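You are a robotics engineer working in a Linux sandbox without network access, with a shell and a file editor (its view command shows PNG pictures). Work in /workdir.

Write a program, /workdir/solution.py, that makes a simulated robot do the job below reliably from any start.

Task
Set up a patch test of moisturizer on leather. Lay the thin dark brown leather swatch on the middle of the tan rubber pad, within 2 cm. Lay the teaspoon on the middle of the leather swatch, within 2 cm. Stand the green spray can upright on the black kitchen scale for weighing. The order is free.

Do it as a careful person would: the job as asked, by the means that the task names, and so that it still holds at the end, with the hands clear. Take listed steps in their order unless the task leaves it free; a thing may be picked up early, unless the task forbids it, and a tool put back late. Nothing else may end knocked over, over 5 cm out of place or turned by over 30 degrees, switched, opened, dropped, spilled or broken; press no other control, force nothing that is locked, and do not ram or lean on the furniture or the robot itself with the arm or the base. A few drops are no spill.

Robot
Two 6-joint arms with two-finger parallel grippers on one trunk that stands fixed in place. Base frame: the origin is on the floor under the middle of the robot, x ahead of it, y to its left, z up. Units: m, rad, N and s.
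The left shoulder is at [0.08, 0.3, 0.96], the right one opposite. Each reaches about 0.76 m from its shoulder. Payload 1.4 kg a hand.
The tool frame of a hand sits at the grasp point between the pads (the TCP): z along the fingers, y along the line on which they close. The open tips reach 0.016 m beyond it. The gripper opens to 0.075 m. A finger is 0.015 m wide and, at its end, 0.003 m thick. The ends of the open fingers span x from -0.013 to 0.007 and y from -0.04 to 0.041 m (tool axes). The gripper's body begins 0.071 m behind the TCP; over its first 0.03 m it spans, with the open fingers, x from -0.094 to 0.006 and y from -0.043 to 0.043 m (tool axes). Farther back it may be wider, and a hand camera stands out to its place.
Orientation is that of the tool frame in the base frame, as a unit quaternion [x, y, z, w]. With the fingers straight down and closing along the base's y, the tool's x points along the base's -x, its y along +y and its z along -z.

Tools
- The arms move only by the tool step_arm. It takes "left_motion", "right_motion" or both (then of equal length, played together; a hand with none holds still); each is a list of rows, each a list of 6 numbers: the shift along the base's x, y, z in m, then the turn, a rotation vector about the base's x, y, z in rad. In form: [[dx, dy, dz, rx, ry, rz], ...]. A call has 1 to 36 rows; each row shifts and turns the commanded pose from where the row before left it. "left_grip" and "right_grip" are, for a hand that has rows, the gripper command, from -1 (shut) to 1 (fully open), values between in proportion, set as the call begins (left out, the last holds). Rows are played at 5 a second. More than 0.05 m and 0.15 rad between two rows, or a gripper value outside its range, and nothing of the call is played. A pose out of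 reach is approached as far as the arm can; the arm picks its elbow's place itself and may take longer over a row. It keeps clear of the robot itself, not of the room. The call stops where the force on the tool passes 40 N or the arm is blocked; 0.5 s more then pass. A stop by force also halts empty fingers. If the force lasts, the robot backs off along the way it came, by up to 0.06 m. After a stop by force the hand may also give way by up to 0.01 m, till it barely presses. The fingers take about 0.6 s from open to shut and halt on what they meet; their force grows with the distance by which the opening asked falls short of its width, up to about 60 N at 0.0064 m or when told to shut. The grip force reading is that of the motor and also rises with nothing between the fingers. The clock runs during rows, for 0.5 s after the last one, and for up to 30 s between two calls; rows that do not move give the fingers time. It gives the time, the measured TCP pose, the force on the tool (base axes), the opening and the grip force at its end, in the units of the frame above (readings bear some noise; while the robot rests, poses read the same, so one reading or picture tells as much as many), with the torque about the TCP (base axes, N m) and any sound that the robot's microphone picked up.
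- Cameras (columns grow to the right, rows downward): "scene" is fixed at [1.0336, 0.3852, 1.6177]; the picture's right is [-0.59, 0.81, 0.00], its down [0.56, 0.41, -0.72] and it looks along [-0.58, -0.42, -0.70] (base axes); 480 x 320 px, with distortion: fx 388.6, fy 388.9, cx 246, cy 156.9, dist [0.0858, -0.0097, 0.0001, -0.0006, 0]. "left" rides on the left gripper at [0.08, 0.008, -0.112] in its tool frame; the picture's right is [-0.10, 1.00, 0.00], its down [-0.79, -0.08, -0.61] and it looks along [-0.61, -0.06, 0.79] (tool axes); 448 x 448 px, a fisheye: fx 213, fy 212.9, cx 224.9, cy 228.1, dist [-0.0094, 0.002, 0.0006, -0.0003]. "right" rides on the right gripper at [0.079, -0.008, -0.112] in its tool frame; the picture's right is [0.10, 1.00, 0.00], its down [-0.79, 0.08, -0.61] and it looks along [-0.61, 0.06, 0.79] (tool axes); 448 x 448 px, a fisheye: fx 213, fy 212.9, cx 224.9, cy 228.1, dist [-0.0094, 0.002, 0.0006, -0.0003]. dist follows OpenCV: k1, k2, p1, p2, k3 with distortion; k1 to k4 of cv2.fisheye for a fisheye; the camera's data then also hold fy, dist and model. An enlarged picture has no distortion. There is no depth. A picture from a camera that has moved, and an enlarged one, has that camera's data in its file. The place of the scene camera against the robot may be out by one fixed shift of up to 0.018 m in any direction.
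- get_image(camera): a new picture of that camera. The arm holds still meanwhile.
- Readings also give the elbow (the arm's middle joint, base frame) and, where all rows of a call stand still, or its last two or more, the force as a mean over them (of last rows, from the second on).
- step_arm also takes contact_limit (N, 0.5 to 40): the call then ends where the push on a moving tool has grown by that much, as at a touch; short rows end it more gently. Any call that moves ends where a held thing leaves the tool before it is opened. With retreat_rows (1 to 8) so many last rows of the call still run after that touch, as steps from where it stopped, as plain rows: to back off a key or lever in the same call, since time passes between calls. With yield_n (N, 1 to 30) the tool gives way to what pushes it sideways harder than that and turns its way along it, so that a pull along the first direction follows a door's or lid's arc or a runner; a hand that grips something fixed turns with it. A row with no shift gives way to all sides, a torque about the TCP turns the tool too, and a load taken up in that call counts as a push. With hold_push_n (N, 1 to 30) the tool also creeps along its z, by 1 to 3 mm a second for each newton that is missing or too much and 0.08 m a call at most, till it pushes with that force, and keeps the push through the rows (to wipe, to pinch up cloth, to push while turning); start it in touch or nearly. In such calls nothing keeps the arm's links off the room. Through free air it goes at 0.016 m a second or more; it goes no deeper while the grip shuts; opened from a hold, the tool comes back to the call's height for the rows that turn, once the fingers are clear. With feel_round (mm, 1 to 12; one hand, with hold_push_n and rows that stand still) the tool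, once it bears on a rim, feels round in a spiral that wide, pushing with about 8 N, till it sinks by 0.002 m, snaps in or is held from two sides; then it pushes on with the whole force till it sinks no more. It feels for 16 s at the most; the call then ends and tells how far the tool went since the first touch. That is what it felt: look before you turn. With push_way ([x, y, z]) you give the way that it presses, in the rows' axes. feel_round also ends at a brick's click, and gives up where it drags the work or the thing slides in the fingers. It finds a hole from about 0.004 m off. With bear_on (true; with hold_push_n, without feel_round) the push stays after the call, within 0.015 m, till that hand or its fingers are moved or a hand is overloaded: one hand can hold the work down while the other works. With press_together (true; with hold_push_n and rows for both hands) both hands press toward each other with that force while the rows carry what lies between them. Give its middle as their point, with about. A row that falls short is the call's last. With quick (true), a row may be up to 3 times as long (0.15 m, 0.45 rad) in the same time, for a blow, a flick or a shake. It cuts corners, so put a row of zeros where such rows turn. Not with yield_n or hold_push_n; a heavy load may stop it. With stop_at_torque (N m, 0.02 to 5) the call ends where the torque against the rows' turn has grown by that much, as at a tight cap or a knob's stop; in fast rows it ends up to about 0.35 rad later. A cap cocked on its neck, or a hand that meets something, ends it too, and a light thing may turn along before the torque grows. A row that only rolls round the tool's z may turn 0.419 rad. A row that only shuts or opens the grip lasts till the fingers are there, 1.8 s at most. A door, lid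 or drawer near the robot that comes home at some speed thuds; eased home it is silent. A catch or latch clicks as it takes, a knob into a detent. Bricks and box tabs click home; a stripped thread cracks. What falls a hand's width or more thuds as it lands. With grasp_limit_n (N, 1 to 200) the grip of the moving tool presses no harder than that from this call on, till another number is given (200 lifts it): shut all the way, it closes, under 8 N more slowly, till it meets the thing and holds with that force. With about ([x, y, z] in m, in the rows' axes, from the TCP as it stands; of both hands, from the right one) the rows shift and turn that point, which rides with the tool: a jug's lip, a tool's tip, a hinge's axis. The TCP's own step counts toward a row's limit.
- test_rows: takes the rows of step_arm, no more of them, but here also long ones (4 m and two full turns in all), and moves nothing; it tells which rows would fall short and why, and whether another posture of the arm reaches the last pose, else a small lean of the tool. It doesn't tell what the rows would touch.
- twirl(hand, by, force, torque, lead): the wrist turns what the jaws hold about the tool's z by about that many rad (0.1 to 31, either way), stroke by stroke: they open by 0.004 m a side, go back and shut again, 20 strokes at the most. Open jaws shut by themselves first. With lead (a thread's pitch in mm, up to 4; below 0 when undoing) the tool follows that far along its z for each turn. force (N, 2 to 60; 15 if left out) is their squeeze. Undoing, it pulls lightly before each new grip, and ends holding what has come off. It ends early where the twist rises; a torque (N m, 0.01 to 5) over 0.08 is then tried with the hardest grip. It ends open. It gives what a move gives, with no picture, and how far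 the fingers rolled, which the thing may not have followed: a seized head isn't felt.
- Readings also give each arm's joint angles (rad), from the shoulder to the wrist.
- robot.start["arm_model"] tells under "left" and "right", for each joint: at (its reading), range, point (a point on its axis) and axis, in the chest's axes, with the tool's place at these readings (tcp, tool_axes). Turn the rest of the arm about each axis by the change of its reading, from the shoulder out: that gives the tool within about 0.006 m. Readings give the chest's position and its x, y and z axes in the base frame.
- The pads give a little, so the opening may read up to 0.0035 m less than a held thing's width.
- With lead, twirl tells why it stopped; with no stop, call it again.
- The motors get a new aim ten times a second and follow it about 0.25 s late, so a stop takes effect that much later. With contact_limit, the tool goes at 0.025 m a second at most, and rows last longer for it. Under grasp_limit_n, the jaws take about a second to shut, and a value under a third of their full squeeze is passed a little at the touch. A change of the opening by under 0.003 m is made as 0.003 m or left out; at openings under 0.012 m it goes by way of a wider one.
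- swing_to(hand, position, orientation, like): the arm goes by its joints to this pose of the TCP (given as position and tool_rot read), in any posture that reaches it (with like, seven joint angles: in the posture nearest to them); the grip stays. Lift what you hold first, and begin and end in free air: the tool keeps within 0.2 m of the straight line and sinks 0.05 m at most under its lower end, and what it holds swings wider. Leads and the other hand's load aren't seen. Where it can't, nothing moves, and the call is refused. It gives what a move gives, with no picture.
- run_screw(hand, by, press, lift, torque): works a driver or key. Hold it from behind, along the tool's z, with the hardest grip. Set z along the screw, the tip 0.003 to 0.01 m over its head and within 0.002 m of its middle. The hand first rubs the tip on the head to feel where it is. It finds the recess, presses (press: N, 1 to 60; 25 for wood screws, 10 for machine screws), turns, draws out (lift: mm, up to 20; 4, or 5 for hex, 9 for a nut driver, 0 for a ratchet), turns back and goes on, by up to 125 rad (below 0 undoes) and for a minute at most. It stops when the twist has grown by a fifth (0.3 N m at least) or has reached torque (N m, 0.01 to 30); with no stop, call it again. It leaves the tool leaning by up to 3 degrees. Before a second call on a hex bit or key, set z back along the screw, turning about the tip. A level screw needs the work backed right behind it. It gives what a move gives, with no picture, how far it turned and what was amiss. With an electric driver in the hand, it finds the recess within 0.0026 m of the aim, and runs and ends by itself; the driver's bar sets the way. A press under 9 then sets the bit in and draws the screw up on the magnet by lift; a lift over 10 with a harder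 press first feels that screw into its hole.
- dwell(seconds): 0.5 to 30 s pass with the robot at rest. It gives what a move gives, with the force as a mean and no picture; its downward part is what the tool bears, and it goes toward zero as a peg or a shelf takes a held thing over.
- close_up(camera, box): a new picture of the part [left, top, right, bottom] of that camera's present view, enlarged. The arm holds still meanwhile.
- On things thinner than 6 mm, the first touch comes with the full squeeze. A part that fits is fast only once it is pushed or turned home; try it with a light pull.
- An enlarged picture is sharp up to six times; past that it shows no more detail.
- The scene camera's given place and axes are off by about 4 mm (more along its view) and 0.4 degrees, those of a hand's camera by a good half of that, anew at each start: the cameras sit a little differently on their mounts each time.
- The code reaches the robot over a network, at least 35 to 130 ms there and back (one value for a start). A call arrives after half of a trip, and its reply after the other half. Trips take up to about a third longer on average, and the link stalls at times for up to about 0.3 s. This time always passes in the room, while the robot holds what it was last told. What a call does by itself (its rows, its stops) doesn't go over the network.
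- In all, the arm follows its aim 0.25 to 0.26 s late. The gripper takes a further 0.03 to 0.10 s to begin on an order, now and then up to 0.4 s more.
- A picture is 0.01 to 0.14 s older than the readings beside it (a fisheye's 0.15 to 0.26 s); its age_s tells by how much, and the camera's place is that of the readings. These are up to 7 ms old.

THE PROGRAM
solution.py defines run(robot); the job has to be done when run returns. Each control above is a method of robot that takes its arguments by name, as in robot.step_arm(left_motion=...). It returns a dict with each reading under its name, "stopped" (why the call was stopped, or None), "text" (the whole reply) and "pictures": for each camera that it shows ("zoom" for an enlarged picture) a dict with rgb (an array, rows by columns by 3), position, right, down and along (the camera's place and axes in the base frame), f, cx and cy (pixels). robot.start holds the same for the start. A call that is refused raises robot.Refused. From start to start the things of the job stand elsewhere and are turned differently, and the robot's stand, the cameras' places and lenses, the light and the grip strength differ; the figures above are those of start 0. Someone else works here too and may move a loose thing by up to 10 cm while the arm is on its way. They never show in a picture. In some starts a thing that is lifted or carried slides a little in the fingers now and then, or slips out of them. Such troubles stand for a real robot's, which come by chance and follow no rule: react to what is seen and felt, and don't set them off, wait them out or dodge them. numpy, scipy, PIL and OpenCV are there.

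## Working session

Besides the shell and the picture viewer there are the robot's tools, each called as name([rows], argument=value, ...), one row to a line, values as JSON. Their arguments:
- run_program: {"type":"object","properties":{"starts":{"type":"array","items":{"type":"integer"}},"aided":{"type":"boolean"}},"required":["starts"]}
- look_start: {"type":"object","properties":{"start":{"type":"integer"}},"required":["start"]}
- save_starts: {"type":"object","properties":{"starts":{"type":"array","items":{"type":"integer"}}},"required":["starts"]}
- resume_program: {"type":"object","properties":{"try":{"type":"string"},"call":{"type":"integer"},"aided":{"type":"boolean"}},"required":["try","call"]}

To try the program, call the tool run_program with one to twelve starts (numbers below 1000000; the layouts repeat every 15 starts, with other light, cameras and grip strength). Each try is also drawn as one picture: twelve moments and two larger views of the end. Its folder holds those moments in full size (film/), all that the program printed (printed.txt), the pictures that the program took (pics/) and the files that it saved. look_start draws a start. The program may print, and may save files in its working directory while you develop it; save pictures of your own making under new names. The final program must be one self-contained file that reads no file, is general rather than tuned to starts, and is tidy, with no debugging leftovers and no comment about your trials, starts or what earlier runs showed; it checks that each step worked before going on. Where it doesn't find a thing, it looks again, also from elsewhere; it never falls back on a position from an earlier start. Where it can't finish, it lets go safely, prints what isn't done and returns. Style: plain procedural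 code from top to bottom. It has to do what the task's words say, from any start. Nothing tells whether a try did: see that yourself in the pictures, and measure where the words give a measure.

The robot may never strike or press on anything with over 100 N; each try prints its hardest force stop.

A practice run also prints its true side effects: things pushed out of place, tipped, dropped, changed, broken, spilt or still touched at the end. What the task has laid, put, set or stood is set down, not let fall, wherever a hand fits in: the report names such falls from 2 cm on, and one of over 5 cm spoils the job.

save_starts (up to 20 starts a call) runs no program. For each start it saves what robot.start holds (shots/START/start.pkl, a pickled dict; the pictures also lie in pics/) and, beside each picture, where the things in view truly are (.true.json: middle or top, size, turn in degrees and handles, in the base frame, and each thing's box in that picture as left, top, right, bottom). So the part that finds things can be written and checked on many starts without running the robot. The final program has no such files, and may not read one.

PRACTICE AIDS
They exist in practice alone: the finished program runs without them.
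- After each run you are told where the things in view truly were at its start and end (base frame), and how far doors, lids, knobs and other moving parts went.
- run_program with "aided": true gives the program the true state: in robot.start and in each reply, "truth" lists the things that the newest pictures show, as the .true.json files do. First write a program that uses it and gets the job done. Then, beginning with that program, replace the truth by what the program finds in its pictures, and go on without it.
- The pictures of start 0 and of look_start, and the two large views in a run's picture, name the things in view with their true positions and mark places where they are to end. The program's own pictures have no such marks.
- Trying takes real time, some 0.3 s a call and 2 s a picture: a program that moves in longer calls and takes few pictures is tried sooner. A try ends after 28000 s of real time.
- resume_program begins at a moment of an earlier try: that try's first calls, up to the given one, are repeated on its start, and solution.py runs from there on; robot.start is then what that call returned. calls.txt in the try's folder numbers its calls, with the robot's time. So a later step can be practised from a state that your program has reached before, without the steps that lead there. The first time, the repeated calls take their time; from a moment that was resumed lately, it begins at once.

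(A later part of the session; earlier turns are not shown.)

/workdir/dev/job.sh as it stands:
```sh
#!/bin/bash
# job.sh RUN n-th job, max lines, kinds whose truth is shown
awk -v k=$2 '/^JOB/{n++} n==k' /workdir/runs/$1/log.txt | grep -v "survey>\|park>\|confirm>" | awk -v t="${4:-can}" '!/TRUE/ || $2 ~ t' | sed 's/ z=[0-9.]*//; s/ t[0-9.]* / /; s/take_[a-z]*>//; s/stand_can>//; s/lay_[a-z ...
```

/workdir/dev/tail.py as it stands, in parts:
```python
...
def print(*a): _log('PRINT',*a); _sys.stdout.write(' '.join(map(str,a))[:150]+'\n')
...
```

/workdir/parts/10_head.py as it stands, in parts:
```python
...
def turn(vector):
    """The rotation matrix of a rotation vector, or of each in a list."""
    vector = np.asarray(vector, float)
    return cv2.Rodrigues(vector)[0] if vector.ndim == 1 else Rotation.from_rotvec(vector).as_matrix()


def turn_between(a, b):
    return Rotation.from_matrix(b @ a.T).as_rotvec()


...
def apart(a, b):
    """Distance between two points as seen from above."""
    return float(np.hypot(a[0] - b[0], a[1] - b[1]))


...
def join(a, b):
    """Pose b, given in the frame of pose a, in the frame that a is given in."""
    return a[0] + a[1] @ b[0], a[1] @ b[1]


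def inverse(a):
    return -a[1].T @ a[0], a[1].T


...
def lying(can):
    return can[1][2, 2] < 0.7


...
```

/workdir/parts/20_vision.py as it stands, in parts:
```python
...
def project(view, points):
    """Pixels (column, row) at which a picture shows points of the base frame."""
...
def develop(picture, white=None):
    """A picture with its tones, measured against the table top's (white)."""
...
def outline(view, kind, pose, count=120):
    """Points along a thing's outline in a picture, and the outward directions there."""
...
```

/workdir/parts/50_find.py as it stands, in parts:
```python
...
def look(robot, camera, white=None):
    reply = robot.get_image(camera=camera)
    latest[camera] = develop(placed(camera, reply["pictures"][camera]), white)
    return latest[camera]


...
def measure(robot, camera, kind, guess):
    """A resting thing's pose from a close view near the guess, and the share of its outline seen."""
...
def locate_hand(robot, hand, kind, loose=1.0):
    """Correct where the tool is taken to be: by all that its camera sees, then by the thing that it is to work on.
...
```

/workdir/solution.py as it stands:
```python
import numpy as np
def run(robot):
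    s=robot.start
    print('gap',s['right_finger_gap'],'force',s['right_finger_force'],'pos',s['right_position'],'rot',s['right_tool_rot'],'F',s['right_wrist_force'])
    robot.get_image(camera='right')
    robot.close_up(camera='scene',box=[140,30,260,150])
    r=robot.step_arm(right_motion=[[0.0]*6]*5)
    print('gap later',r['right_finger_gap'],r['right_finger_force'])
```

resume_program(try="055_start816", call=79, aided=true)

```text
start 816: the program ran to its end; ended at 117 s after 3 calls; force stops 0; side effects: spray can aloe is still touched; picture: runs/057_start816/film.png
truly, at the start (base frame, m): dry leather swatch middle [0.46, -0.12, 1.01], turned -90.0 degrees; silicone swatch pad middle [0.438, 0.092, 0.92], turned 22.0 degrees; teaspoon middle [0.449, 0.321, 0.921], turned 0.0 degrees; aloe moisturizer spray middle [0.462, -0.291, 1.009], turned 63.0 degrees; kitchen scale pan top [0.714, -0.082, 0.932], turned 0.0 degrees; aloe spray collar middle [0.462, -0.291, 1.111], turned to 0.0 degrees (shut 0.0, open 35.0); aloe spray button middle [0.462, -0.291, 1.126], slid to -0.0 (shut 0.0, open 0.004); cotton bud pot middle [0.46, -0.12, 0.961], turned -90.0 degrees
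truly, at the end (base frame, m): dry leather swatch middle [0.44, 0.1, 0.927], turned -83.0 degrees; silicone swatch pad middle [0.438, 0.092, 0.92], turned 22.0 degrees; teaspoon middle [0.449, 0.321, 0.921], turned 0.0 degrees; aloe moisturizer spray middle [0.45, -0.293, 1.01], turned 63.0 degrees; kitchen scale pan top [0.714, -0.082, 0.932], turned 0.0 degrees; aloe spray collar middle [0.45, -0.296, 1.112], turned to 0.0 degrees (shut 0.0, open 35.0); aloe spray button middle [0.45, -0.296, 1.126], slid to -0.0 (shut 0.0, open 0.004); cotton bud pot middle [0.46, -0.12, 0.962], turned -90.0 degrees; kitchen scale middle [0.714, -0.1, 0.923], turned 0.0 degrees; kitchen scale tare button middle [0.769, -0.186, 0.933], slid to -0.0 (shut 0.0, open 0.002); tissue middle [0.7, -0.606, 0.977], its own corners [[0.635, -0.652, 0.964], [0.765, -0.653, 0.964], [0.76, -0.563, 1.004], [0.641, -0.572, 1.013]], 84% lying open; tissue box middle [0.7, -0.6, 0.95], turned 0.0 degrees; envelope middle [0.695, 0.335, 0.914], its own corners [[0.605, 0.43, 0.914], [0.687, 0.204, 0.917], [0.785, 0.24, 0.917], [0.703, 0.466, 0.914]], 100% lying open; lid middle [0.874, -0.16, 0.962], turned -90.0 degrees
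truly, parts that move: aloe spray collar turns from 0 (shut) to 35 (open) degrees: 0 at the start, 0 to 0 on the way, 0 at the end; aloe spray button slides from 0 (shut) to 4 (open) mm: -0 at the start, -0 to -0 on the way, -0 at the end; kitchen scale tare button slides from 0 (shut) to 2 (open) mm: -0 at the start, -0 to -0 on the way, -0 at the end
gap 0.0464 force 52.7 pos [0.4494, -0.2947, 1.0801] rot [-0.026, 0.77, 0.037, 0.637] F [-2.2, 0.8, -0.6]
gap later 0.0464 52.7
```

```bash
cd /workdir && cp dev/final_v5.py solution.py; ls runs/055_start816/pics | tr '\n' ' ' | cut -c1-2500; echo; dev/job.sh 056_start816 2 30 can 170
```

```text
000_left.json 000_left.png 000_right.json 000_right.png 000_scene.json 000_scene.png 003_scene.json 003_scene.png 004_zoom.json 004_zoom.png 005_zoom.json 005_zoom.png 006_zoom.json 006_zoom.png 008_zoom.json 008_zoom.png 009_zoom.json 009_zoom.png 013_zoom.json 013_zoom.png 014_left.json 014_left.png 017_zoom.json 017_zoom.png 021_zoom.json 021_zoom.png 029_zoom.json 029_zoom.png 030_left.json 030_left.png 031_zoom.json 031_zoom.png 033_zoom.json 033_zoom.png 034_zoom.json 034_zoom.png 037_zoom.json 037_zoom.png 043_scene.json 043_scene.png 044_zoom.json 044_zoom.png 045_zoom.json 045_zoom.png 046_zoom.json 046_zoom.png 047_zoom.json 047_zoom.png 048_zoom.json 048_zoom.png 051_right.json 051_right.png 055_right.json 055_right.png 061_right.json 061_right.png 065_right.json 065_right.png 066_zoom.json 066_zoom.png 076_scene.json 076_scene.png 077_zoom.json 077_zoom.png 078_zoom.json 078_zoom.png 079_zoom.json 079_zoom.png 080_zoom.json 080_zoom.png 081_zoom.json 081_zoom.png 084_right.json 084_right.png 087_right.json 087_right.png 093_right.json 093_right.png 099_scene.json 099_scene.png 100_zoom.json 100_zoom.png 101_zoom.json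 101_zoom.png 102_zoom.json 102_zoom.png 103_zoom.json 103_zoom.png 104_zoom.json 104_zoom.png 107_right.json 107_right.png 110_right.json 110_right.png 113_right.json 113_right.png 117_right.json 117_right.png 118_zoom.json 118_zoom.png 127_scene.json 127_scene.png 128_zoom.json 128_zoom.png 129_zoom.json 129_zoom.png 130_zoom.json 130_zoom.png 131_zoom.json 131_zoom.png 132_zoom.json 132_zoom.png 135_right.json 135_right.png 138_right.json 138_right.png 142_right.json 142_right.png 148_scene.json 148_scene.png 149_zoom.json 149_zoom.png 150_zoom.json 150_zoom.png 151_zoom.json 151_zoom.png 152_zoom.json 152_zoom.png 153_zoom.json 153_zoom.png 156_right.json 156_right.png 160_right.json 160_right.png 165_right.json 165_right.png 171_zoom.json 171_zoom.png 172_right.json 172_right.png 173_zoom.json 173_zoom.png 184_zoom.json 184_zoom.png 189_scene.json 189_scene.png 190_zoom.json 190_zoom.png 191_zoom.json 191_zoom.png 192_zoom.json 192_zoom.png 193_zoom.json 193_zoom.png 194_zoom.json 194_zoom.png 196_left.json 196_left.png 199_left.json 199_left.png 210_left.json 210_left.png 214_left.json 214_left.png 218_left.json 218_left.png 219_left.json 219_left.png 236_scene.json 236_scene.png 237_zoom.json 237_zoom.png 238_zoom.json 238_zoom.png 239_zoom.json 239_zoom.png 240_zoom.json 240_zoom.png 241_zoom.json 241_zoom.png 

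JOB can {'pad': '[426 99 914]', 'scale': '[701 -91 914]', 'swatch': '[427 106 926]', 'pot': '[447 -112 914]', 'can': '[450 -282 914]', 'spoon': '[438 329 914]'}
c51 travel r n13 d=[48 62 -27] p=[350 -288 1053] F=[0.5, 0.4, 2.2] gap=0.075/0.1 
  fit#39 hand locate_hand scale=0.64 can=0.88 at [234 -305 1008] d=[1 -7 26] rot=[ 1.7 -0.5 -0.5]
  fit#40 hand locate_hand can=0.84 at [453 -288 944] d=[0 0 1] rot=[0.1 0.  0. ]
c53 move r n5 d=[47 -6 8] p=[393 -285 1026] F=[-2.0, 0.9, -2.0] gap=0.075/0.1 
c54 move r n2 d=[2 0 6] p=[397 -284 1035] F=[-2.0, 0.5, -2.0] gap=0.075/0.0 
c55 move r n2 d=[-2 -1 -3] p=[396 -285 1035] F=[1.1, 1.1, 1.1] gap=0.075/0.0 
  fit#41 hand locate_hand scale=0.27 can=0.95 at [280 -298 963] d=[-0 -1 2] rot=[ 0.1  1.  -0.4]
  fit#42 hand locate_hand can=0.85 at [449 -285 912] d=[0 -0 -0] rot=[-0.1 -0.   0. ]
c57 move r n2 d=[10 -1 -3] p=[403 -283 1029] F=[-3.9, 0.0, -2.9] gap=0.075/0.2 
c58 move r n2 d=[2 -1 3] p=[405 -284 1033] F=[-1.4, -0.1, -1.8] gap=0.075/0.1 
c59 move r n6 d=[45 2 -1] p=[448 -283 1030] F=[-3.4, -0.6, -1.5] gap=0.075/0.0 
  fit#43 hand locate_hand scale=0.19 can=0.79 at [331 -294 958] d=[0 0 -2] rot=[ 0.2  0.4 -0.1]
  fit#44 hand locate_hand can=0.74 at [451 -282 911] d=[1 -0 -1] rot=[-0. -0. -0.]
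c61 grip r n7 d=[0 0 0] p=[447 -282 1035] F=[-2.82, -0.62, -0.3] gap=0.0508/53.2 
    TRUE can [0.462, -0.293, 1.01] 63.0 1 [0.914, 1.106]
c62 move r n4 d=[0 0 40] p=[446 -282 1048] F=[1.5, 0.2, -5.9] gap=0.0508/53.2 
    TRUE can [0.457, -0.293, 1.022] 63.0 5 [0.924, 1.119]
c63 move r n3 d=[1 -0 27] p=[447 -282 1071] F=[0.2, -0.6, -5.1] gap=0.0508/52.6 
    TRUE can [0.461, -0.293, 1.044] 63.0 2 [0.947, 1.14]
  PLAN [0 0 0] lean 0.0 tool [699 -74 1053] pan [702 -73 932] bias [-5 12 -25] [-2.  -0.9  1. ] inhand [121 0 11]
c64 travel r n31 d=[232 201 23] p=[681 -83 1098] F=[-5.2, -1.4, -3.6] gap=0.0508/53.5 
    TRUE can [0.698, -0.094, 1.068] 80.0 1 [0.972, 1.165]
  fit#46 hand see_load can=0.65 at [680 -86 1099] d=[-0 -3 1] rot=[ 0.9 -0.5  0. ]
  fit#47 zoom see_load can=0.76 at [684 -76 1097] d=[3 7 -1] rot=[0.2 0.8 0. ]
c68 stand_can r n2 d=[0 0 0] p=[681 -83 1101] F=[-4.9, -2.1, -4.2] gap=0.0508/52.5 
    TRUE can [0.697, -0.095, 1.071] 80.0 0 [0.975, 1.166]
c69 lower r n2 d=[2 1 -8] p=[683 -82 1097] F=[-2.7, -1.0, -1.1] gap=0.0508/53.2 
    TRUE can [0.699, -0.094, 1.068] 80.0 0 [0.973, 1.164]
c70 lower r n2 d=[2 0 -8] p=[685 -82 1090] F=[0.5, -0.3, -0.2] gap=0.0508/53.1 
```

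```bash
cd /workdir && cat dev/fits.py; cat runs/055_start816/pics/051_right.json; echo; sed -n 1,50p dev/tail.py
```

```text
import sys,glob,pickle
for f in ('parts/10_head.py','parts/20_vision.py'): exec(open('/workdir/'+f).read())
ims=[]; H=400
for a in sys.argv[1:]:
    run,ids=a.split(':'); F=pickle.load(open(f'/workdir/runs/{run}/fits.pkl','rb'))
    for i in ([n for n,f in enumerate(F) if f['view'].get('model') and f['spread'][0]>.01] if ids=='hand' else map(int,ids.split(','))):
        f=F[i]; v=f['view']; im=v['rgb'][...,::-1].copy()
        for k,g in f['things'].items():
            for p,c in ((g,(0,0,255)),(join(f['change'],g),(0,255,0))):
                for u in project(v,outline(v,k,p,70)[0]): cv2.circle(im,(int(round(u[0])),int(round(u[1]))),0,c,-1)
        im=im[:H]; im=cv2.copyMakeBorder(im,0,H-im.shape[0],0,480-im.shape[1],0)
        cv2.putText(im,f"{run[-7:]} #{i} "+' '.join(f'{k[:4]} {q:.2f}' for k,q in f['shares'].items()),(4,14),0,.45,(0,255,255),1); ims.append(im)
c=min(3,len(ims))
while len(ims)%c: ims.append(ims[0]*0)
cv2.imwrite('/workdir/dev/m.png',np.vstack([np.hstack(ims[i:i+c]) for i in range(0,len(ims),c)]))
{"position": [0.2326, -0.2989, 0.9811], "right": [-0.0473, 0.9945, -0.0931], "down": [-0.556, 0.0512, 0.8296], "along": [0.8299, 0.091, 0.5505], "f": 213.0, "cx": 224.9, "cy": 228.1, "fy": 212.9, "dist": [-0.0094, 0.002, 0.0006, -0.0003], "model": "fisheye", "age_s": 0.206}

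# ---- development logging ----
import sys as _sys, pickle as _pickle, traceback as _tb
_LOG=open('log.txt','w'); _FITS=[]; _T={}
_NAME={'pad':'silicone swatch pad','swatch':'dry leather swatch','can':'aloe moisturizer spray','scale':'kitchen scale pan','spoon':'teaspoon','pot':'cotton bud pot'}
def _log(*a): _LOG.write(' '.join(str(x) for x in a)+'\n'); _LOG.flush()
def _mm(v): return '['+' '.join(f'{x*1e3:.0f}' for x in v)+']'
def _who():
    n=[f.name for f in _tb.extract_stack()[:-2] if not f.name.startswith(('_','<')) and f.name not in('run','play','fit','dropping','do_step','bring','carry')]
    return '>'.join(n[-3:])
_fit0=fit_together
def fit_together(view,things,pivot,spread):
    c,s=_fit0(view,things,pivot,spread); cam={'fisheye':'hand','radial':'scene',None:'zoom'}[view.get('model')]
    if cam!='scene':
        p=c[0]+c[1]@pivot
        _log(f'  fit#{len(_FITS)} {cam} {_who()}',*[f'{k}={q:.2f}' for k,q in s.items()],f'at {_mm(p)} d={_mm(p-pivot)} rot={np.round(turn_between(np.eye(3),c[1])/DEG,1)}')
        _FITS.append(dict(view={k:v for k,v in view.items() if k!='tone'},things=dict(things),pivot=pivot,spread=spread,change=c,shares=s,who=_who()))
    return c,s
_bf0=between_fingers
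def between_fingers(h,p):
    r=_bf0(h,p); _log('  between',round(r*1e3,1)); return r
class _R:
    def __init__(s,r):
        s._r=r; s.start=dict(r.start); s.Refused=r.Refused; s.n=0
        if 'scene' not in s.start.get('pictures',{}): s.start['pictures']=r.get_image(camera='scene')['pictures']
        s.rng=np.random.default_rng(int(s.start['pictures']['scene']['rgb'].sum())+_CFG.get('seed',0)); s.drop=list(_CFG.get('drop',()))
    def dropping(s,f,k):
        h=[h for h in BASE if h+'_motion' in k][0]
        if h in load and load[h][0]=='can' and 'topple' in s.drop and _who().endswith('travel'):
            s.drop.remove('topple'); a=heading(tool(h)[1][:,2])+s.rng.uniform(-1.2,1.2); w=np.cross(UP,level(a))*0.12; _log('TOPPLE',a)
            f(**{h+'_motion':[[*map(float,level(a)*0.012-0.004*UP),*map(float,w)]]*3}); f(**{h+'_motion':[[0]*6]*4,h+'_grip':1})
            f(**{h+'_motion':[[*map(float,-level(a)*0.01+0.025*UP),0,0,0]]*4})
            r=f(**{h+'_motion':[[0]*6]*4,h+'_grip':-1}); r['stopped']='test drop'; return r
        if h in load and load[h][0] in s.drop and _who().endswith('travel') and len(k[h+'_motion'])>6:
            kind=load[h][0]; s.drop.remove(kind); rows=k[h+'_motion']; n=1+int(s.rng.uniform(*_CFG.get('when',(0,1)))*(len(rows)-4))
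            f(**{h+'_motion':rows[:n]}); _log('DROP',kind,n,len(rows))
            f(**{h+'_motion':rows[n:n+2],h+'_grip':2*(gap(h)+{'can':0.004,'swatch':0.07,'spoon':0.008}[kind])/OPEN-1})
            r=f(**{h+'_motion':[[0]*6]*4,h+'_grip':-1}); r['stopped']='test drop'; return r
        return f(**k)
    def __getattr__(s,n):
        f=getattr(s._r,n)
        def _g(**k):
            r=s.dropping(f,k) if n=='step_arm' else f(**k); s.n+=1
            if n=='step_arm':
                for h in BASE:
                    if h+'_motion' in k:
                        m=np.array(k[h+'_motion']); ex=[l for l in r['text'].split('\n') if not l.startswith(('left_','right_','chest','clock')) and 'allow a turn' not in l]
                        _log(f"c{s.n} t{r['clock']} {_who()} {h[0]} n{len(m)} d={_mm(m.sum(0)[:3])} p={_mm(np.array(r[h+'_position'])+bias[h][0])} z={r[h+'_position'][2]:.4f} F={r.get(h+'_mean force',r[h+'_wrist_force'])} gap={r[h+'_finger_gap']}/{r[h+'_finger_force']}",r['stopped'] or '',*ex)
            for t in r.get('truth') or []:
                for kk,nn in _NAME.items():
```

```bash
cd /workdir && python3 - <<'E'
from PIL import Image
ids=['047_zoom','051_right','055_right','061_right','080_zoom','084_right','087_right','093_right']
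W=Image.new('RGB',(448*4,448*2))
for k,i in enumerate(ids):
    im=Image.open(f'runs/055_start816/pics/{i}.png'); im.thumbnail((448,448)); W.paste(im,(448*(k%4),448*(k//4)))
W.save('dev/m.png')
E
```

```text
(no output)
```

View /workdir/dev/m.png

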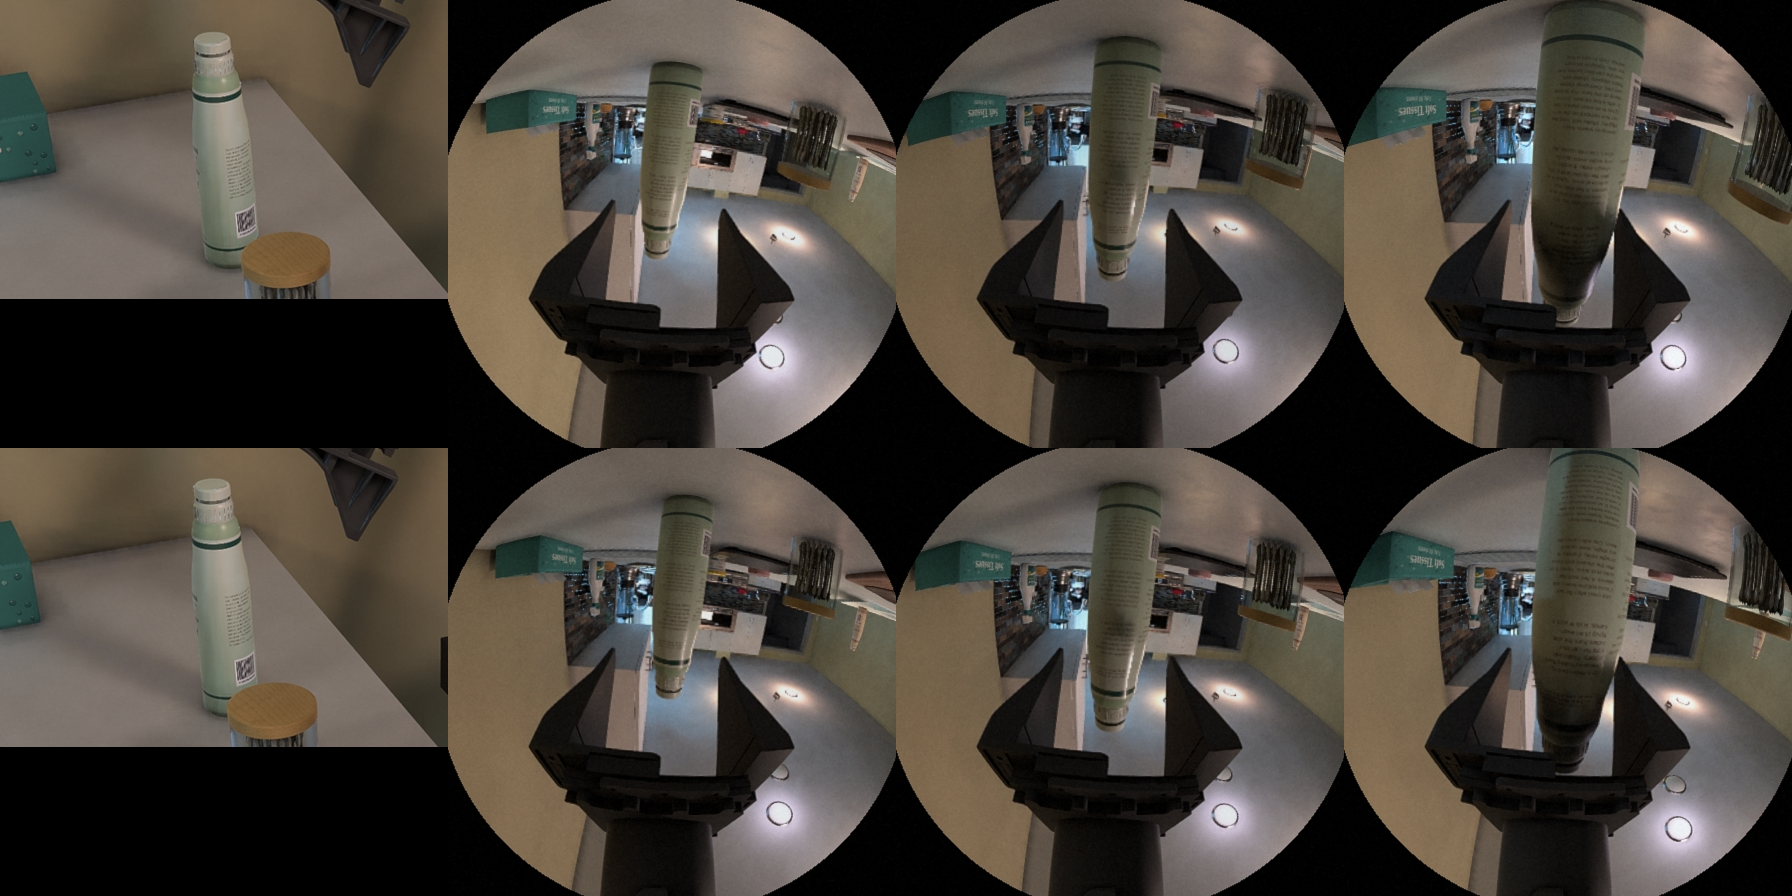

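```bash
cd /workdir && cat > dev/fitz.py <<'E'
import sys,glob,pickle
for f in ('parts/10_head.py','parts/20_vision.py'): exec(open('/workdir/'+f).read())
ims=[]
for a in sys.argv[1:]:
    run,ids=a.split(':'); F=pickle.load(open(f'/workdir/runs/{run}/fits.pkl','rb'))
    for i in map(int,ids.split(',')):
        f=F[i]; v=f['view']; im=cv2.resize(v['rgb'][...,::-1],None,fx=2,fy=2,interpolation=cv2.INTER_CUBIC)
        im=np.clip(im*1.5,0,255).astype(np.uint8)
        for k,g in f['things'].items():
            for p,c in ((g,(0,0,255)),(join(f['change'],g),(0,255,0))):
                for u in project(v,outline(v,k,p,90)[0]): cv2.circle(im,(int(round(2*u[0]+.5)),int(round(2*u[1]+.5))),1,c,-1)
        im=im[:700,300:800].copy()
        cv2.putText(im,f"{run[-7:]} #{i} "+' '.join(f'{k[:4]} {q:.2f}' for k,q in f['shares'].items()),(4,690),0,.5,(0,255,255),1); ims.append(im)
cv2.imwrite('/workdir/dev/m.png',np.hstack(ims))
E
python3 dev/fitz.py 056_start816:39,41,43; grep -h "PLAN" runs/04[5-9]*/log.txt runs/05*/log.txt | sed 's/.*bias/bias/' | awk '{print $4}' | tr -d ']' | sort -n | tr '\n' ' '
```

```text
-25 -21 -18 -18 -18 -18 -18 -17 -15 -14 -13 -13 -13 -12 -9 -2 -0 2 3 
```

View /workdir/dev/m.png

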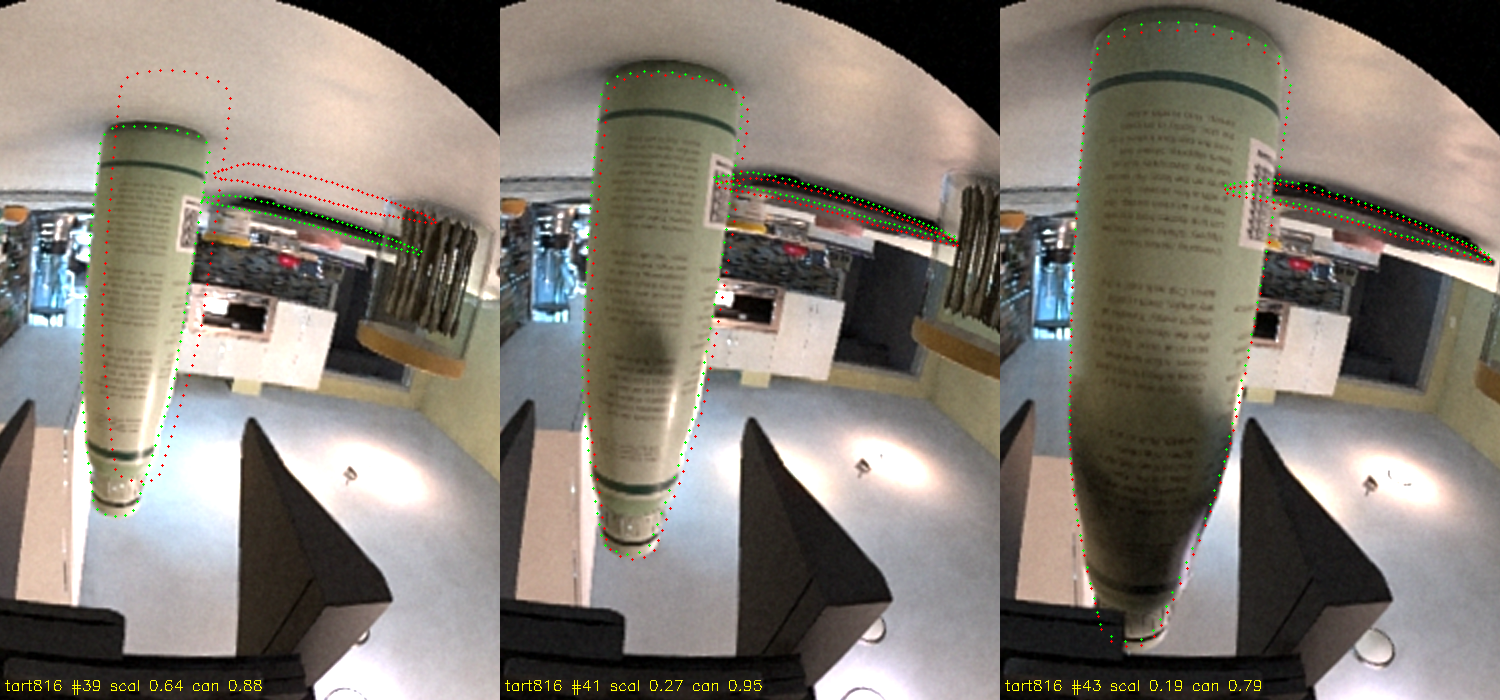

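```bash
cd /workdir && cat > dev/t50.py <<'E'
import json,sys,glob
from PIL import Image
for f in sorted(glob.glob('/workdir/parts/*.py')): exec(open(f).read())
D='/workdir/runs/055_start816/pics/'
def pic(n):
    j=json.load(open(D+n+'.json')); j={k:np.array(v) if k in('position','right','down','along') else v for k,v in j.items()}
    j['rgb']=np.array(Image.open(D+n+'.png').convert('RGB')); return j
M=np.array([[0.10,1.0,0],[-0.79,0.08,-0.61],[-0.61,0.06,0.79]]); U,_,Vt=np.linalg.svd(M); M=U@Vt
class R:
    def get_image(s,camera): return {'pictures':{camera:s.p}}
    def close_up(s,**k): return {'pictures':{'zoom':s.p}}
r=R()
f0=fit_together
def fit_together(v,t,p,s):
    c,q=f0(v,t,p,s); L.append({k:round(x,2) for k,x in q.items()}); return c,q
for drop in (0,1):
    print('without scale' if drop else 'as is')
    bias.update({h:(np.zeros(3),np.eye(3)) for h in BASE})
    world.update(pad=(np.array([.426,.099,TABLE]),turn(22*DEG*UP)),scale=(np.array([.701,-.091,TABLE]),np.eye(3)),can=(np.array([.45,-.282,TABLE]),np.eye(3)))
    if drop: world.pop('scale')
    for sc,z,hs,reset in [('043','047',('051','055','061'),0),('076','080',('084','087','093'),1),('099','103',('107','110','113'),0),('127','131',('135','138','142'),1),('148','152',('156','160','165'),0)]:
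        L=[]; r.p=pic(sc+'_scene'); look(r,'scene'); r.p=pic(z+'_zoom'); world['can']=measure(r,'scene','can',world['can'])[0]
        for h,loose in zip(hs,(1,.4,.2)):
            L=[]; r.p=p=pic(h+'_right'); A=np.array([p['right'],p['down'],p['along']]).T@M
            reading['right_position']=p['position']-A@[0.079,-0.008,-0.112]; reading['right_tool_rot']=Rotation.from_matrix(A).as_quat()
            try: locate_hand(r,'right','can',loose)
            except Setback as e: print(e)
            print(' ',h,np.round(world['can'][0]*1e3),'readz',round(reading['right_position'][2]*1e3),'bias',np.round(bias['right'][0]*1e3),np.round(turn_between(np.eye(3),bias['right'][1])/DEG,1),L)
        if reset: bias['right']=(np.zeros(3),np.eye(3))
E
python3 dev/t50.py
```

```text
as is
  051 [ 450. -282.  914.] readz 1052 bias [ -2.  15. -30.] [-1.7  0.5 -3.4] [{'scale': 0.69, 'can': 0.91}, {'can': 0.86}]
  055 [ 450. -282.  914.] readz 1060 bias [ -4.  16. -26.] [-1.2  1.4 -3. ] [{'scale': 0.5, 'can': 0.91}, {'can': 0.84}]
  061 [ 450. -282.  914.] readz 1057 bias [ -2.  12. -24.] [-1.1  1.6 -3.3] [{'scale': 0.35, 'can': 0.87}, {'can': 0.84}]
  084 [ 438. -281.  914.] readz 1078 bias [ -4.  14. -31.] [-1.5 -0.4 -2.4] [{'scale': 0.43, 'can': 0.87}, {'can': 0.77}]
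  087 [ 438. -281.  914.] readz 1069 bias [ -4.  15. -26.] [-1.5  0.5 -2.1] [{'scale': 0.46, 'can': 0.91}, {'can': 0.84}]
  093 [ 438. -281.  914.] readz 1079 bias [ -5.  12. -26.] [-1.3  0.9 -2.3] [{'scale': 0.46, 'can': 0.76}, {'can': 0.73}]
  107 [ 438. -281.  914.] readz 1052 bias [ -3.  10. -30.] [-1.5  0.5 -0.8] [{'scale': 0.59, 'can': 0.91}, {'can': 0.86}]
  110 [ 438. -281.  914.] readz 1062 bias [ -4.  13. -29.] [-1.8 -0.5 -0.6] [{'scale': 0.59, 'can': 0.92}, {'can': 0.86}]
  113 [ 438. -281.  914.] readz 1059 bias [ -4.  13. -26.] [-2.  -1.  -0.4] [{'scale': 0.3, 'can': 0.83}, {'can': 0.77}]
  135 [ 428. -281.  914.] readz 1080 bias [ -5.  14. -34.] [-1.2 -1.1 -1.9] [{'scale': 0.19, 'can': 0.88}, {'can': 0.84}]
  138 [ 428. -281.  914.] readz 1085 bias [ -5.  15. -26.] [-1.4  0.4 -1.9] [{'scale': 0.52, 'can': 0.88}, {'can': 0.75}]
  142 [ 428. -281.  914.] readz 1082 bias [ -6.  12. -25.] [-1.6  0.7 -2.1] [{'scale': 0.47, 'can': 0.8}, {'can': 0.68}]
  156 [ 428. -281.  914.] readz 1053 bias [ -2.  16. -29.] [-1.7  0.6 -3.5] [{'scale': 0.67, 'can': 0.92}, {'can': 0.87}]
  160 [ 428. -281.  914.] readz 1063 bias [ -3.  17. -28.] [-1.2  0.1 -3.7] [{'scale': 0.36, 'can': 0.96}, {'can': 0.9}]
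  165 [ 428. -281.  914.] readz 1059 bias [ -4.  13. -25.] [-1.2 -0.  -3.8] [{'scale': 0.23, 'can': 0.86}, {'can': 0.8}]
without scale
  051 [ 450. -282.  914.] readz 1052 bias [ -4.   8. -26.] [-1.9  2.1  0.8] [{'can': 0.82}, {'can': 0.84}]
  055 [ 450. -282.  914.] readz 1060 bias [ -4.  11. -25.] [-1.3  1.6  1.2] [{'can': 0.87}, {'can': 0.87}]
  061 [ 450. -282.  914.] readz 1057 bias [ -3.  12. -24.] [-1.2  1.5  1.2] [{'can': 0.81}, {'can': 0.82}]
  084 [ 438. -281.  914.] readz 1078 bias [ -2.   9. -24.] [-1.6  1.8  0.8] [{'can': 0.8}, {'can': 0.8}]
  087 [ 438. -281.  914.] readz 1069 bias [ -3.  12. -23.] [-1.5  1.8  1.1] [{'can': 0.86}, {'can': 0.86}]
  093 [ 438. -281.  914.] readz 1079 bias [ -4.  12. -23.] [-1.5  1.9  1.1] [{'can': 0.72}, {'can': 0.72}]
  107 [ 438. -281.  914.] readz 1052 bias [ -4.   7. -28.] [-1.7  1.6  0.8] [{'can': 0.83}, {'can': 0.83}]
  110 [ 438. -281.  914.] readz 1062 bias [ -4.  11. -27.] [-1.7  0.9  1.2] [{'can': 0.83}, {'can': 0.81}]
  113 [ 438. -281.  914.] readz 1059 bias [ -4.  13. -25.] [-1.7  0.6  1.3] [{'can': 0.79}, {'can': 0.81}]
  135 [ 428. -281.  914.] readz 1080 bias [ -4.   9. -28.] [-1.3  0.9  1. ] [{'can': 0.79}, {'can': 0.79}]
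  138 [ 428. -281.  914.] readz 1085 bias [ -4.  13. -24.] [-1.3  0.7  1.3] [{'can': 0.79}, {'can': 0.81}]
  142 [ 428. -281.  914.] readz 1082 bias [ -6.  13. -23.] [-1.6  0.7  1.3] [{'can': 0.71}, {'can': 0.67}]
  156 [ 428. -281.  914.] readz 1053 bias [ -4.   8. -26.] [-1.8  2.   0.9] [{'can': 0.84}, {'can': 0.84}]
  160 [ 428. -281.  914.] readz 1063 bias [ -3.  12. -25.] [-1.2  1.5  1.2] [{'can': 0.88}, {'can': 0.89}]
  165 [ 428. -281.  914.] readz 1059 bias [ -3.  12. -24.] [-1.2  1.2  1.2] [{'can': 0.82}, {'can': 0.81}]
```

```bash
cd /workdir && sed -i "s/^        if reset: .*/        bias['right']=(bias['right'][0]*(1-reset),np.eye(3))/; s/    if drop: world.pop('scale')/    world['swatch']=(np.array([.427,.106,PAD_TOP]),turn(7*DEG*UP))\n    if drop: world.pop('scale'); world.pop('pad'); world.pop('swatch')/" dev/t50.py && python3 dev/t50.py | cut -c1-150
```

```text
as is
  051 [ 450. -282.  914.] readz 1052 bias [ -2.  15. -30.] [-1.7  0.5 -3.4] [{'scale': 0.69, 'can': 0.91}, {'can': 0.86}]
  055 [ 450. -282.  914.] readz 1060 bias [ -4.  16. -26.] [-1.2  1.4 -3. ] [{'scale': 0.5, 'can': 0.91}, {'can': 0.84}]
  061 [ 450. -282.  914.] readz 1057 bias [ -2.  12. -24.] [-1.1  1.6 -3.3] [{'scale': 0.35, 'can': 0.87}, {'can': 0.84}]
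  084 [ 438. -281.  914.] readz 1078 bias [ -5.  14. -35.] [-1.2 -1.6 -2.2] [{'scale': 0.39, 'can': 0.9, 'swatch': 0.03}, {'can': 0.8}]
  087 [ 438. -281.  914.] readz 1069 bias [ -5.  15. -30.] [-1.5 -1.  -1.9] [{'scale': 0.28, 'can': 0.95, 'swatch': 0.01}, {'can': 0.81}]
  093 [ 438. -281.  914.] readz 1079 bias [ -7.  12. -30.] [-1.3 -0.5 -2.2] [{'scale': 0.37, 'can': 0.78}, {'can': 0.72}]
  107 [ 438. -281.  914.] readz 1052 bias [ -3.   5. -29.] [-1.3  0.8  2.1] [{'scale': 0.58, 'can': 0.94, 'swatch': 0.23}, {'can': 0.84}]
  110 [ 438. -281.  914.] readz 1062 bias [ -4.   9. -29.] [-1.7 -0.5  2.8] [{'scale': 0.62, 'can': 0.93}, {'can': 0.84}]
  113 [ 438. -281.  914.] readz 1059 bias [ -4.  13. -26.] [-1.8 -1.2  3.2] [{'scale': 0.32, 'can': 0.85}, {'can': 0.8}]
  135 [ 428. -281.  914.] readz 1080 bias [-18.   9. -52.] [ 0.2 -3.1  0.4] [{'scale': 0.57, 'can': 0.77, 'swatch': 0.12}, {'can': 0.52}]
  138 [ 428. -281.  914.] readz 1085 bias [-14.  12. -48.] [-0.5 -4.5  0.8] [{'scale': 0.35, 'can': 0.93, 'swatch': 0.01}, {'can': 0.69}]
  142 [ 428. -281.  914.] readz 1082 bias [-13.  12. -48.] [-0.6 -4.9  0.8] [{'scale': 0.38, 'can': 0.81}, {'can': 0.64}]
  156 [ 428. -281.  914.] readz 1053 bias [ -3.  12. -28.] [-1.5  1.  -1.3] [{'scale': 0.65, 'can': 0.96, 'swatch': 0.22}, {'can': 0.87}]
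  160 [ 428. -281.  914.] readz 1063 bias [ -3.  15. -28.] [-1.2  0.1 -1.5] [{'scale': 0.32, 'can': 0.97, 'swatch': 0.01}, {'can': 0.9}]
  165 [ 428. -281.  914.] readz 1059 bias [ -4.  13. -25.] [-1.2 -0.1 -1.6] [{'scale': 0.28, 'can': 0.86}, {'can': 0.79}]
without scale
  051 [ 450. -282.  914.] readz 1052 bias [ -4.   8. -26.] [-1.9  2.1  0.8] [{'can': 0.82}, {'can': 0.84}]
  055 [ 450. -282.  914.] readz 1060 bias [ -4.  11. -25.] [-1.3  1.6  1.2] [{'can': 0.87}, {'can': 0.87}]
  061 [ 450. -282.  914.] readz 1057 bias [ -3.  12. -24.] [-1.2  1.5  1.2] [{'can': 0.81}, {'can': 0.82}]
  084 [ 438. -281.  914.] readz 1078 bias [ -3.  11. -26.] [-1.5  1.  -0.3] [{'can': 0.78}, {'can': 0.78}]
  087 [ 438. -281.  914.] readz 1069 bias [ -4.  13. -24.] [-1.4  1.  -0.1] [{'can': 0.85}, {'can': 0.85}]
  093 [ 438. -281.  914.] readz 1079 bias [ -5.  12. -25.] [-1.3  1.2 -0.2] [{'can': 0.71}, {'can': 0.71}]
  107 [ 438. -281.  914.] readz 1052 bias [ -4.   7. -28.] [-1.7  1.6  0.8] [{'can': 0.83}, {'can': 0.83}]
  110 [ 438. -281.  914.] readz 1062 bias [ -4.  11. -27.] [-1.7  0.9  1.2] [{'can': 0.83}, {'can': 0.81}]
  113 [ 438. -281.  914.] readz 1059 bias [ -4.  13. -25.] [-1.7  0.6  1.3] [{'can': 0.79}, {'can': 0.81}]
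  135 [ 428. -281.  914.] readz 1080 bias [ -5.  11. -30.] [-1.2  0.4 -0.3] [{'can': 0.81}, {'can': 0.81}]
  138 [ 428. -281.  914.] readz 1085 bias [ -5.  14. -25.] [-1.2  0.1 -0.1] [{'can': 0.8}, {'can': 0.79}]
  142 [ 428. -281.  914.] readz 1082 bias [ -6.  13. -25.] [-1.5  0.3 -0.1] [{'can': 0.72}, {'can': 0.72}]
  156 [ 428. -281.  914.] readz 1053 bias [ -4.   8. -26.] [-1.8  2.   0.9] [{'can': 0.84}, {'can': 0.84}]
  160 [ 428. -281.  914.] readz 1063 bias [ -3.  12. -25.] [-1.2  1.5  1.2] [{'can': 0.88}, {'can': 0.89}]
  165 [ 428. -281.  914.] readz 1059 bias [ -3.  12. -24.] [-1.2  1.2  1.2] [{'can': 0.82}, {'can': 0.81}]
```

```bash
cd /workdir && cat > dev/t51.py <<'E'
import sys,glob,pickle,collections
from multiprocessing import Pool
for f in sorted(glob.glob('/workdir/parts/*.py')): exec(open(f).read())
cv2.setNumThreads(1)
M=np.array([[0.10,1.0,0],[-0.79,0.08,-0.61],[-0.61,0.06,0.79]]); U,_,Vt=np.linalg.svd(M); M=U@Vt
def one(p):
    try: F=pickle.load(open(p,'rb'))
    except Exception: return [],[]
    out=[];sl=[]
    for n,f in enumerate(F):
        if 'locate_hand' not in f['who'] or f['view'].get('model')!='fisheye' or abs(f['spread'][0]/f['spread'][2]-13/8)>.01: continue
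        v=f['view']; step=[w for w in f['who'].split('>') if w!='locate_hand'][-1]
        slope={k:(v['position'][2]-q[0][2])/apart(v['position'],q[0]) for k,q in f['things'].items()}
        sl+=[(step,k,s,f['shares'][k]) for k,s in slope.items()]
        if step=='take_can' and not lying(f['things']['can']):
            v=develop(v,v['white']); A=np.array([v['right'],v['down'],v['along']]).T@M; tcp=(v['position']-A@[0.079,-0.008,-0.112],A)
            res=[]
            for things in (f['things'],{k:q for k,q in f['things'].items() if k=='can' or slope[k]>.2}):
                c,s=fit_together(v,things,f['pivot'],f['spread']); seen,sh=fit(v,'can',join(c,things['can']),(0.003,0.003,0.002,0.004,0.004,0.01))
                t=join(inverse(join(seen,inverse(things['can']))),tcp); res+=[*(t[0]-tcp[0])*1e3,max(sh,s['can'])]
            out.append((p.split('/')[-2],n,round(f['spread'][0]/.013,1),res))
    return out,sl
if __name__=='__main__':
    P=sorted(glob.glob('/workdir/runs/*/fits.pkl'))[-110:]
    with Pool(2) as pool: R=pool.map(one,P)
    O=[o for r in R for o in r[0]]; S=[s for r in R for s in r[1]]
    d=collections.defaultdict(list)
    for st,k,s,q in S: d[st,k].append(s)
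    for k in sorted(d):
        if k[1]!='can': print(k,len(d[k]),np.round(np.percentile(d[k],[0,10,50,90]),2))
    for l in (1,.4,.2):
        a=np.array([o[3] for o in O if o[2]==l]); ok=a[:,3]>.55; a=a[ok]
        print(l,len(a),'with',a[:,:3].mean(0).round(1),a[:,:3].std(0).round(1),'without',a[:,4:7].mean(0).round(1),a[:,4:7].std(0).round(1),'min share',a[:,3].min().round(2),a[:,7].min().round(2))
    for o in O:
        r=np.array(o[3])
        if np.abs(r[:3]-r[4:7]).max()>7 or (r[3]>.55)!=(r[7]>.55): print(o[:3],r.round(2).tolist())
E
OMP_NUM_THREADS=1 timeout 560 python3 dev/t51.py
```

```text
('lay_spoon', 'pad') 69 [0.56 0.64 1.04 1.23]
('lay_spoon', 'scale') 69 [0.18 0.2  0.32 0.35]
('lay_spoon', 'swatch') 69 [0.47 0.57 0.95 1.14]
('lay_swatch', 'pad') 86 [0.57 0.58 0.6  0.7 ]
('lay_swatch', 'scale') 82 [0.22 0.22 0.24 0.28]
('lay_swatch', 'spoon') 68 [0.27 0.31 0.37 0.5 ]
('slide_swatch', 'pad') 16 [0.56 0.58 0.88 1.86]
('slide_swatch', 'scale') 18 [0.21 0.28 0.34 0.41]
('slide_swatch', 'spoon') 8 [0.31 0.31 0.57 0.64]
('slide_swatch', 'swatch') 18 [0.59 0.67 0.89 1.64]
('take_can', 'pad') 24 [0.1  0.14 0.19 0.24]
('take_can', 'scale') 288 [0.08 0.09 0.14 0.2 ]
('take_can', 'spoon') 12 [0.07 0.07 0.1  0.12]
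('take_can', 'swatch') 31 [0.07 0.12 0.16 0.21]
('take_spoon', 'pad') 355 [0.11 0.23 0.47 0.74]
('take_spoon', 'scale') 379 [0.06 0.11 0.19 0.28]
('take_spoon', 'spoon') 383 [0.22 0.39 0.75 1.11]
('take_spoon', 'swatch') 381 [0.07 0.19 0.41 0.66]
('take_swatch', 'pad') 88 [0.38 0.45 0.58 0.75]
('take_swatch', 'scale') 102 [0.25 0.28 0.3  0.42]
('take_swatch', 'spoon') 77 [0.22 0.3  0.33 0.53]
('take_swatch', 'swatch') 103 [0.16 0.17 0.18 0.24]
1 96 with [ 0.3  3.1 -9.6] [11.8 11.7  9.8] without [ 0.8  2.  -6.3] [12.4 10.7  8.2] min share 0.63 0.58
0.4 96 with [-0.5  0.5  0.8] [3.5 2.2 2.7] without [-0.2  0.6  0.5] [4.5 2.4 2.7] min share 0.65 0.44
0.2 94 with [ 0.  -0.7  0.3] [2.1 3.  2.4] without [ 0.2 -0.6 -0. ] [2.  3.1 2.2] min share 0.6 0.58
('027_start103', 41, np.float64(1.0)) [11.6, -20.61, -26.71, 0.96, 6.47, -10.02, -17.39, 0.72]
('027_start104', 35, np.float64(1.0)) [-4.05, -11.72, -8.44, 0.72, 0.77, -14.63, 5.32, 0.74]
('027_start105', 29, np.float64(1.0)) [9.4, 12.65, -2.22, 0.84, 6.48, 10.26, -10.14, 0.84]
('027_start109', 29, np.float64(1.0)) [-9.97, -11.94, -13.97, 0.79, -7.02, -12.74, -2.23, 0.72]
('029_start307', 44, np.float64(1.0)) [-2.26, 10.27, -6.46, 0.94, -3.92, 1.4, -3.1, 0.77]
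('029_start308', 29, np.float64(1.0)) [-12.15, -1.44, -18.97, 0.91, -10.11, -1.9, -8.64, 0.89]
('029_start309', 29, np.float64(1.0)) [-12.87, 3.73, -8.17, 0.8, -13.74, -1.02, 2.07, 0.79]
('029_start313', 46, np.float64(1.0)) [-5.28, -17.54, -12.71, 0.73, 21.31, -5.06, -19.64, 0.73]
('029_start313', 48, np.float64(0.4)) [8.51, -6.16, -0.67, 0.65, 8.62, -5.24, -1.26, 0.44]
('029_start313', 59, np.float64(1.0)) [24.19, -14.09, -23.07, 0.86, 21.26, -5.93, -18.85, 0.73]
('029_start313', 61, np.float64(0.4)) [3.83, 5.43, -2.23, 0.72, 7.69, -3.29, -0.4, 0.45]
('034_start418', 31, np.float64(0.4)) [5.68, -4.14, 2.01, 0.77, 28.6, 10.67, -5.29, 0.73]
('036_start26', 48, np.float64(1.0)) [9.72, 11.72, -23.02, 0.91, 11.64, 12.43, -13.71, 0.93]
('036_start532', 30, np.float64(1.0)) [-12.23, 24.8, -22.64, 0.84, -12.56, 18.93, -12.84, 0.72]
('036_start532', 45, np.float64(1.0)) [2.78, 3.4, -5.39, 0.81, 7.19, 0.62, 3.25, 0.75]
('037_start532', 30, np.float64(1.0)) [-13.76, 17.27, -21.75, 0.79, -12.5, 19.25, -12.38, 0.73]
('037_start532', 45, np.float64(1.0)) [-0.79, 4.72, -4.07, 0.84, 5.34, -0.49, 3.32, 0.75]
('041_start604', 29, np.float64(1.0)) [0.54, -5.05, -18.84, 0.88, 3.37, -5.9, -3.17, 0.81]
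('046_start532', 308, np.float64(1.0)) [9.47, 10.62, -16.87, 0.8, 9.32, 3.25, -11.75, 0.68]
('046_start532', 360, np.float64(1.0)) [9.22, 0.86, -5.58, 0.76, 10.07, 0.94, 3.3, 0.71]
('046_start532', 375, np.float64(1.0)) [6.74, 0.53, -4.23, 0.75, 7.04, 0.79, 3.29, 0.68]
('046_start532', 415, np.float64(1.0)) [-0.27, 7.63, -3.47, 0.77, 7.4, 2.73, 1.99, 0.63]
('047_start532', 30, np.float64(1.0)) [-9.29, 28.72, -20.86, 0.82, -12.43, 19.97, -12.91, 0.7]
('047_start623', 29, np.float64(1.0)) [10.88, -11.02, -17.39, 0.8, 12.75, -13.28, -8.1, 0.75]
('049_start308', 29, np.float64(1.0)) [-11.32, 2.2, -19.05, 0.92, -9.64, -2.1, -8.31, 0.87]
('050_start308', 29, np.float64(1.0)) [-12.25, -2.53, -19.1, 0.91, -9.81, -2.17, -8.38, 0.86]
('050_start532', 30, np.float64(1.0)) [-8.48, 29.61, -21.84, 0.86, -12.34, 19.76, -12.46, 0.77]
('051_start322', 29, np.float64(1.0)) [-8.03, -0.31, -16.39, 0.96, -8.9, -5.93, -8.96, 0.81]
('051_start525', 39, np.float64(1.0)) [1.83, -1.8, 8.6, 0.63, 27.82, -5.02, -3.82, 0.83]
('051_start532', 30, np.float64(1.0)) [-8.09, 29.86, -19.62, 0.84, -11.09, 22.02, -13.89, 0.75]
('056_start816', 39, np.float64(1.0)) [-1.72, 9.01, -29.26, 0.88, -0.58, 8.72, -20.36, 0.87]
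```

```bash
cd /workdir && cat > dev/t52.py <<'E'
import sys,glob,pickle
for f in sorted(glob.glob('/workdir/parts/*.py')): exec(open(f).read())
ims=[]
for a in sys.argv[1:]:
    run,ids=a.split(':'); F=pickle.load(open(f'/workdir/runs/{run}/fits.pkl','rb'))
    for i in map(int,ids.split(',')):
        f=F[i]; v=develop(f['view'],f['view']['white']); im=cv2.resize(v['rgb'][...,::-1],None,fx=1.5,fy=1.5,interpolation=cv2.INTER_CUBIC); txt=''
        for things,col in ((f['things'],(0,0,255)),({'can':f['things']['can']},(0,255,0))):
            c,s=fit_together(v,things,f['pivot'],f['spread']); seen,sh=fit(v,'can',join(c,things['can']),(0.003,0.003,0.002,0.004,0.004,0.01)); txt+=f' {s["can"]:.2f}/{sh:.2f}'
            for u in project(v,outline(v,'can',seen,70)[0]): cv2.circle(im,(int(round(1.5*u[0]+.25)),int(round(1.5*u[1]+.25))),1,col,-1)
        im=im[:500,190:500].copy()
        cv2.putText(im,f"{run[-3:]} #{i}"+txt,(4,490),0,.5,(0,255,255),1); ims.append(im)
while len(ims)%5: ims.append(ims[0]*0)
cv2.imwrite('/workdir/dev/m.png',np.vstack([np.hstack(ims[i:i+5]) for i in range(0,len(ims),5)]))
E
python3 dev/t52.py 029_start313:46,48,61 034_start418:29,31 027_start103:41 027_start104:35 051_start525:39 041_start604:29 051_start532:30
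```

```text
(no output)
```

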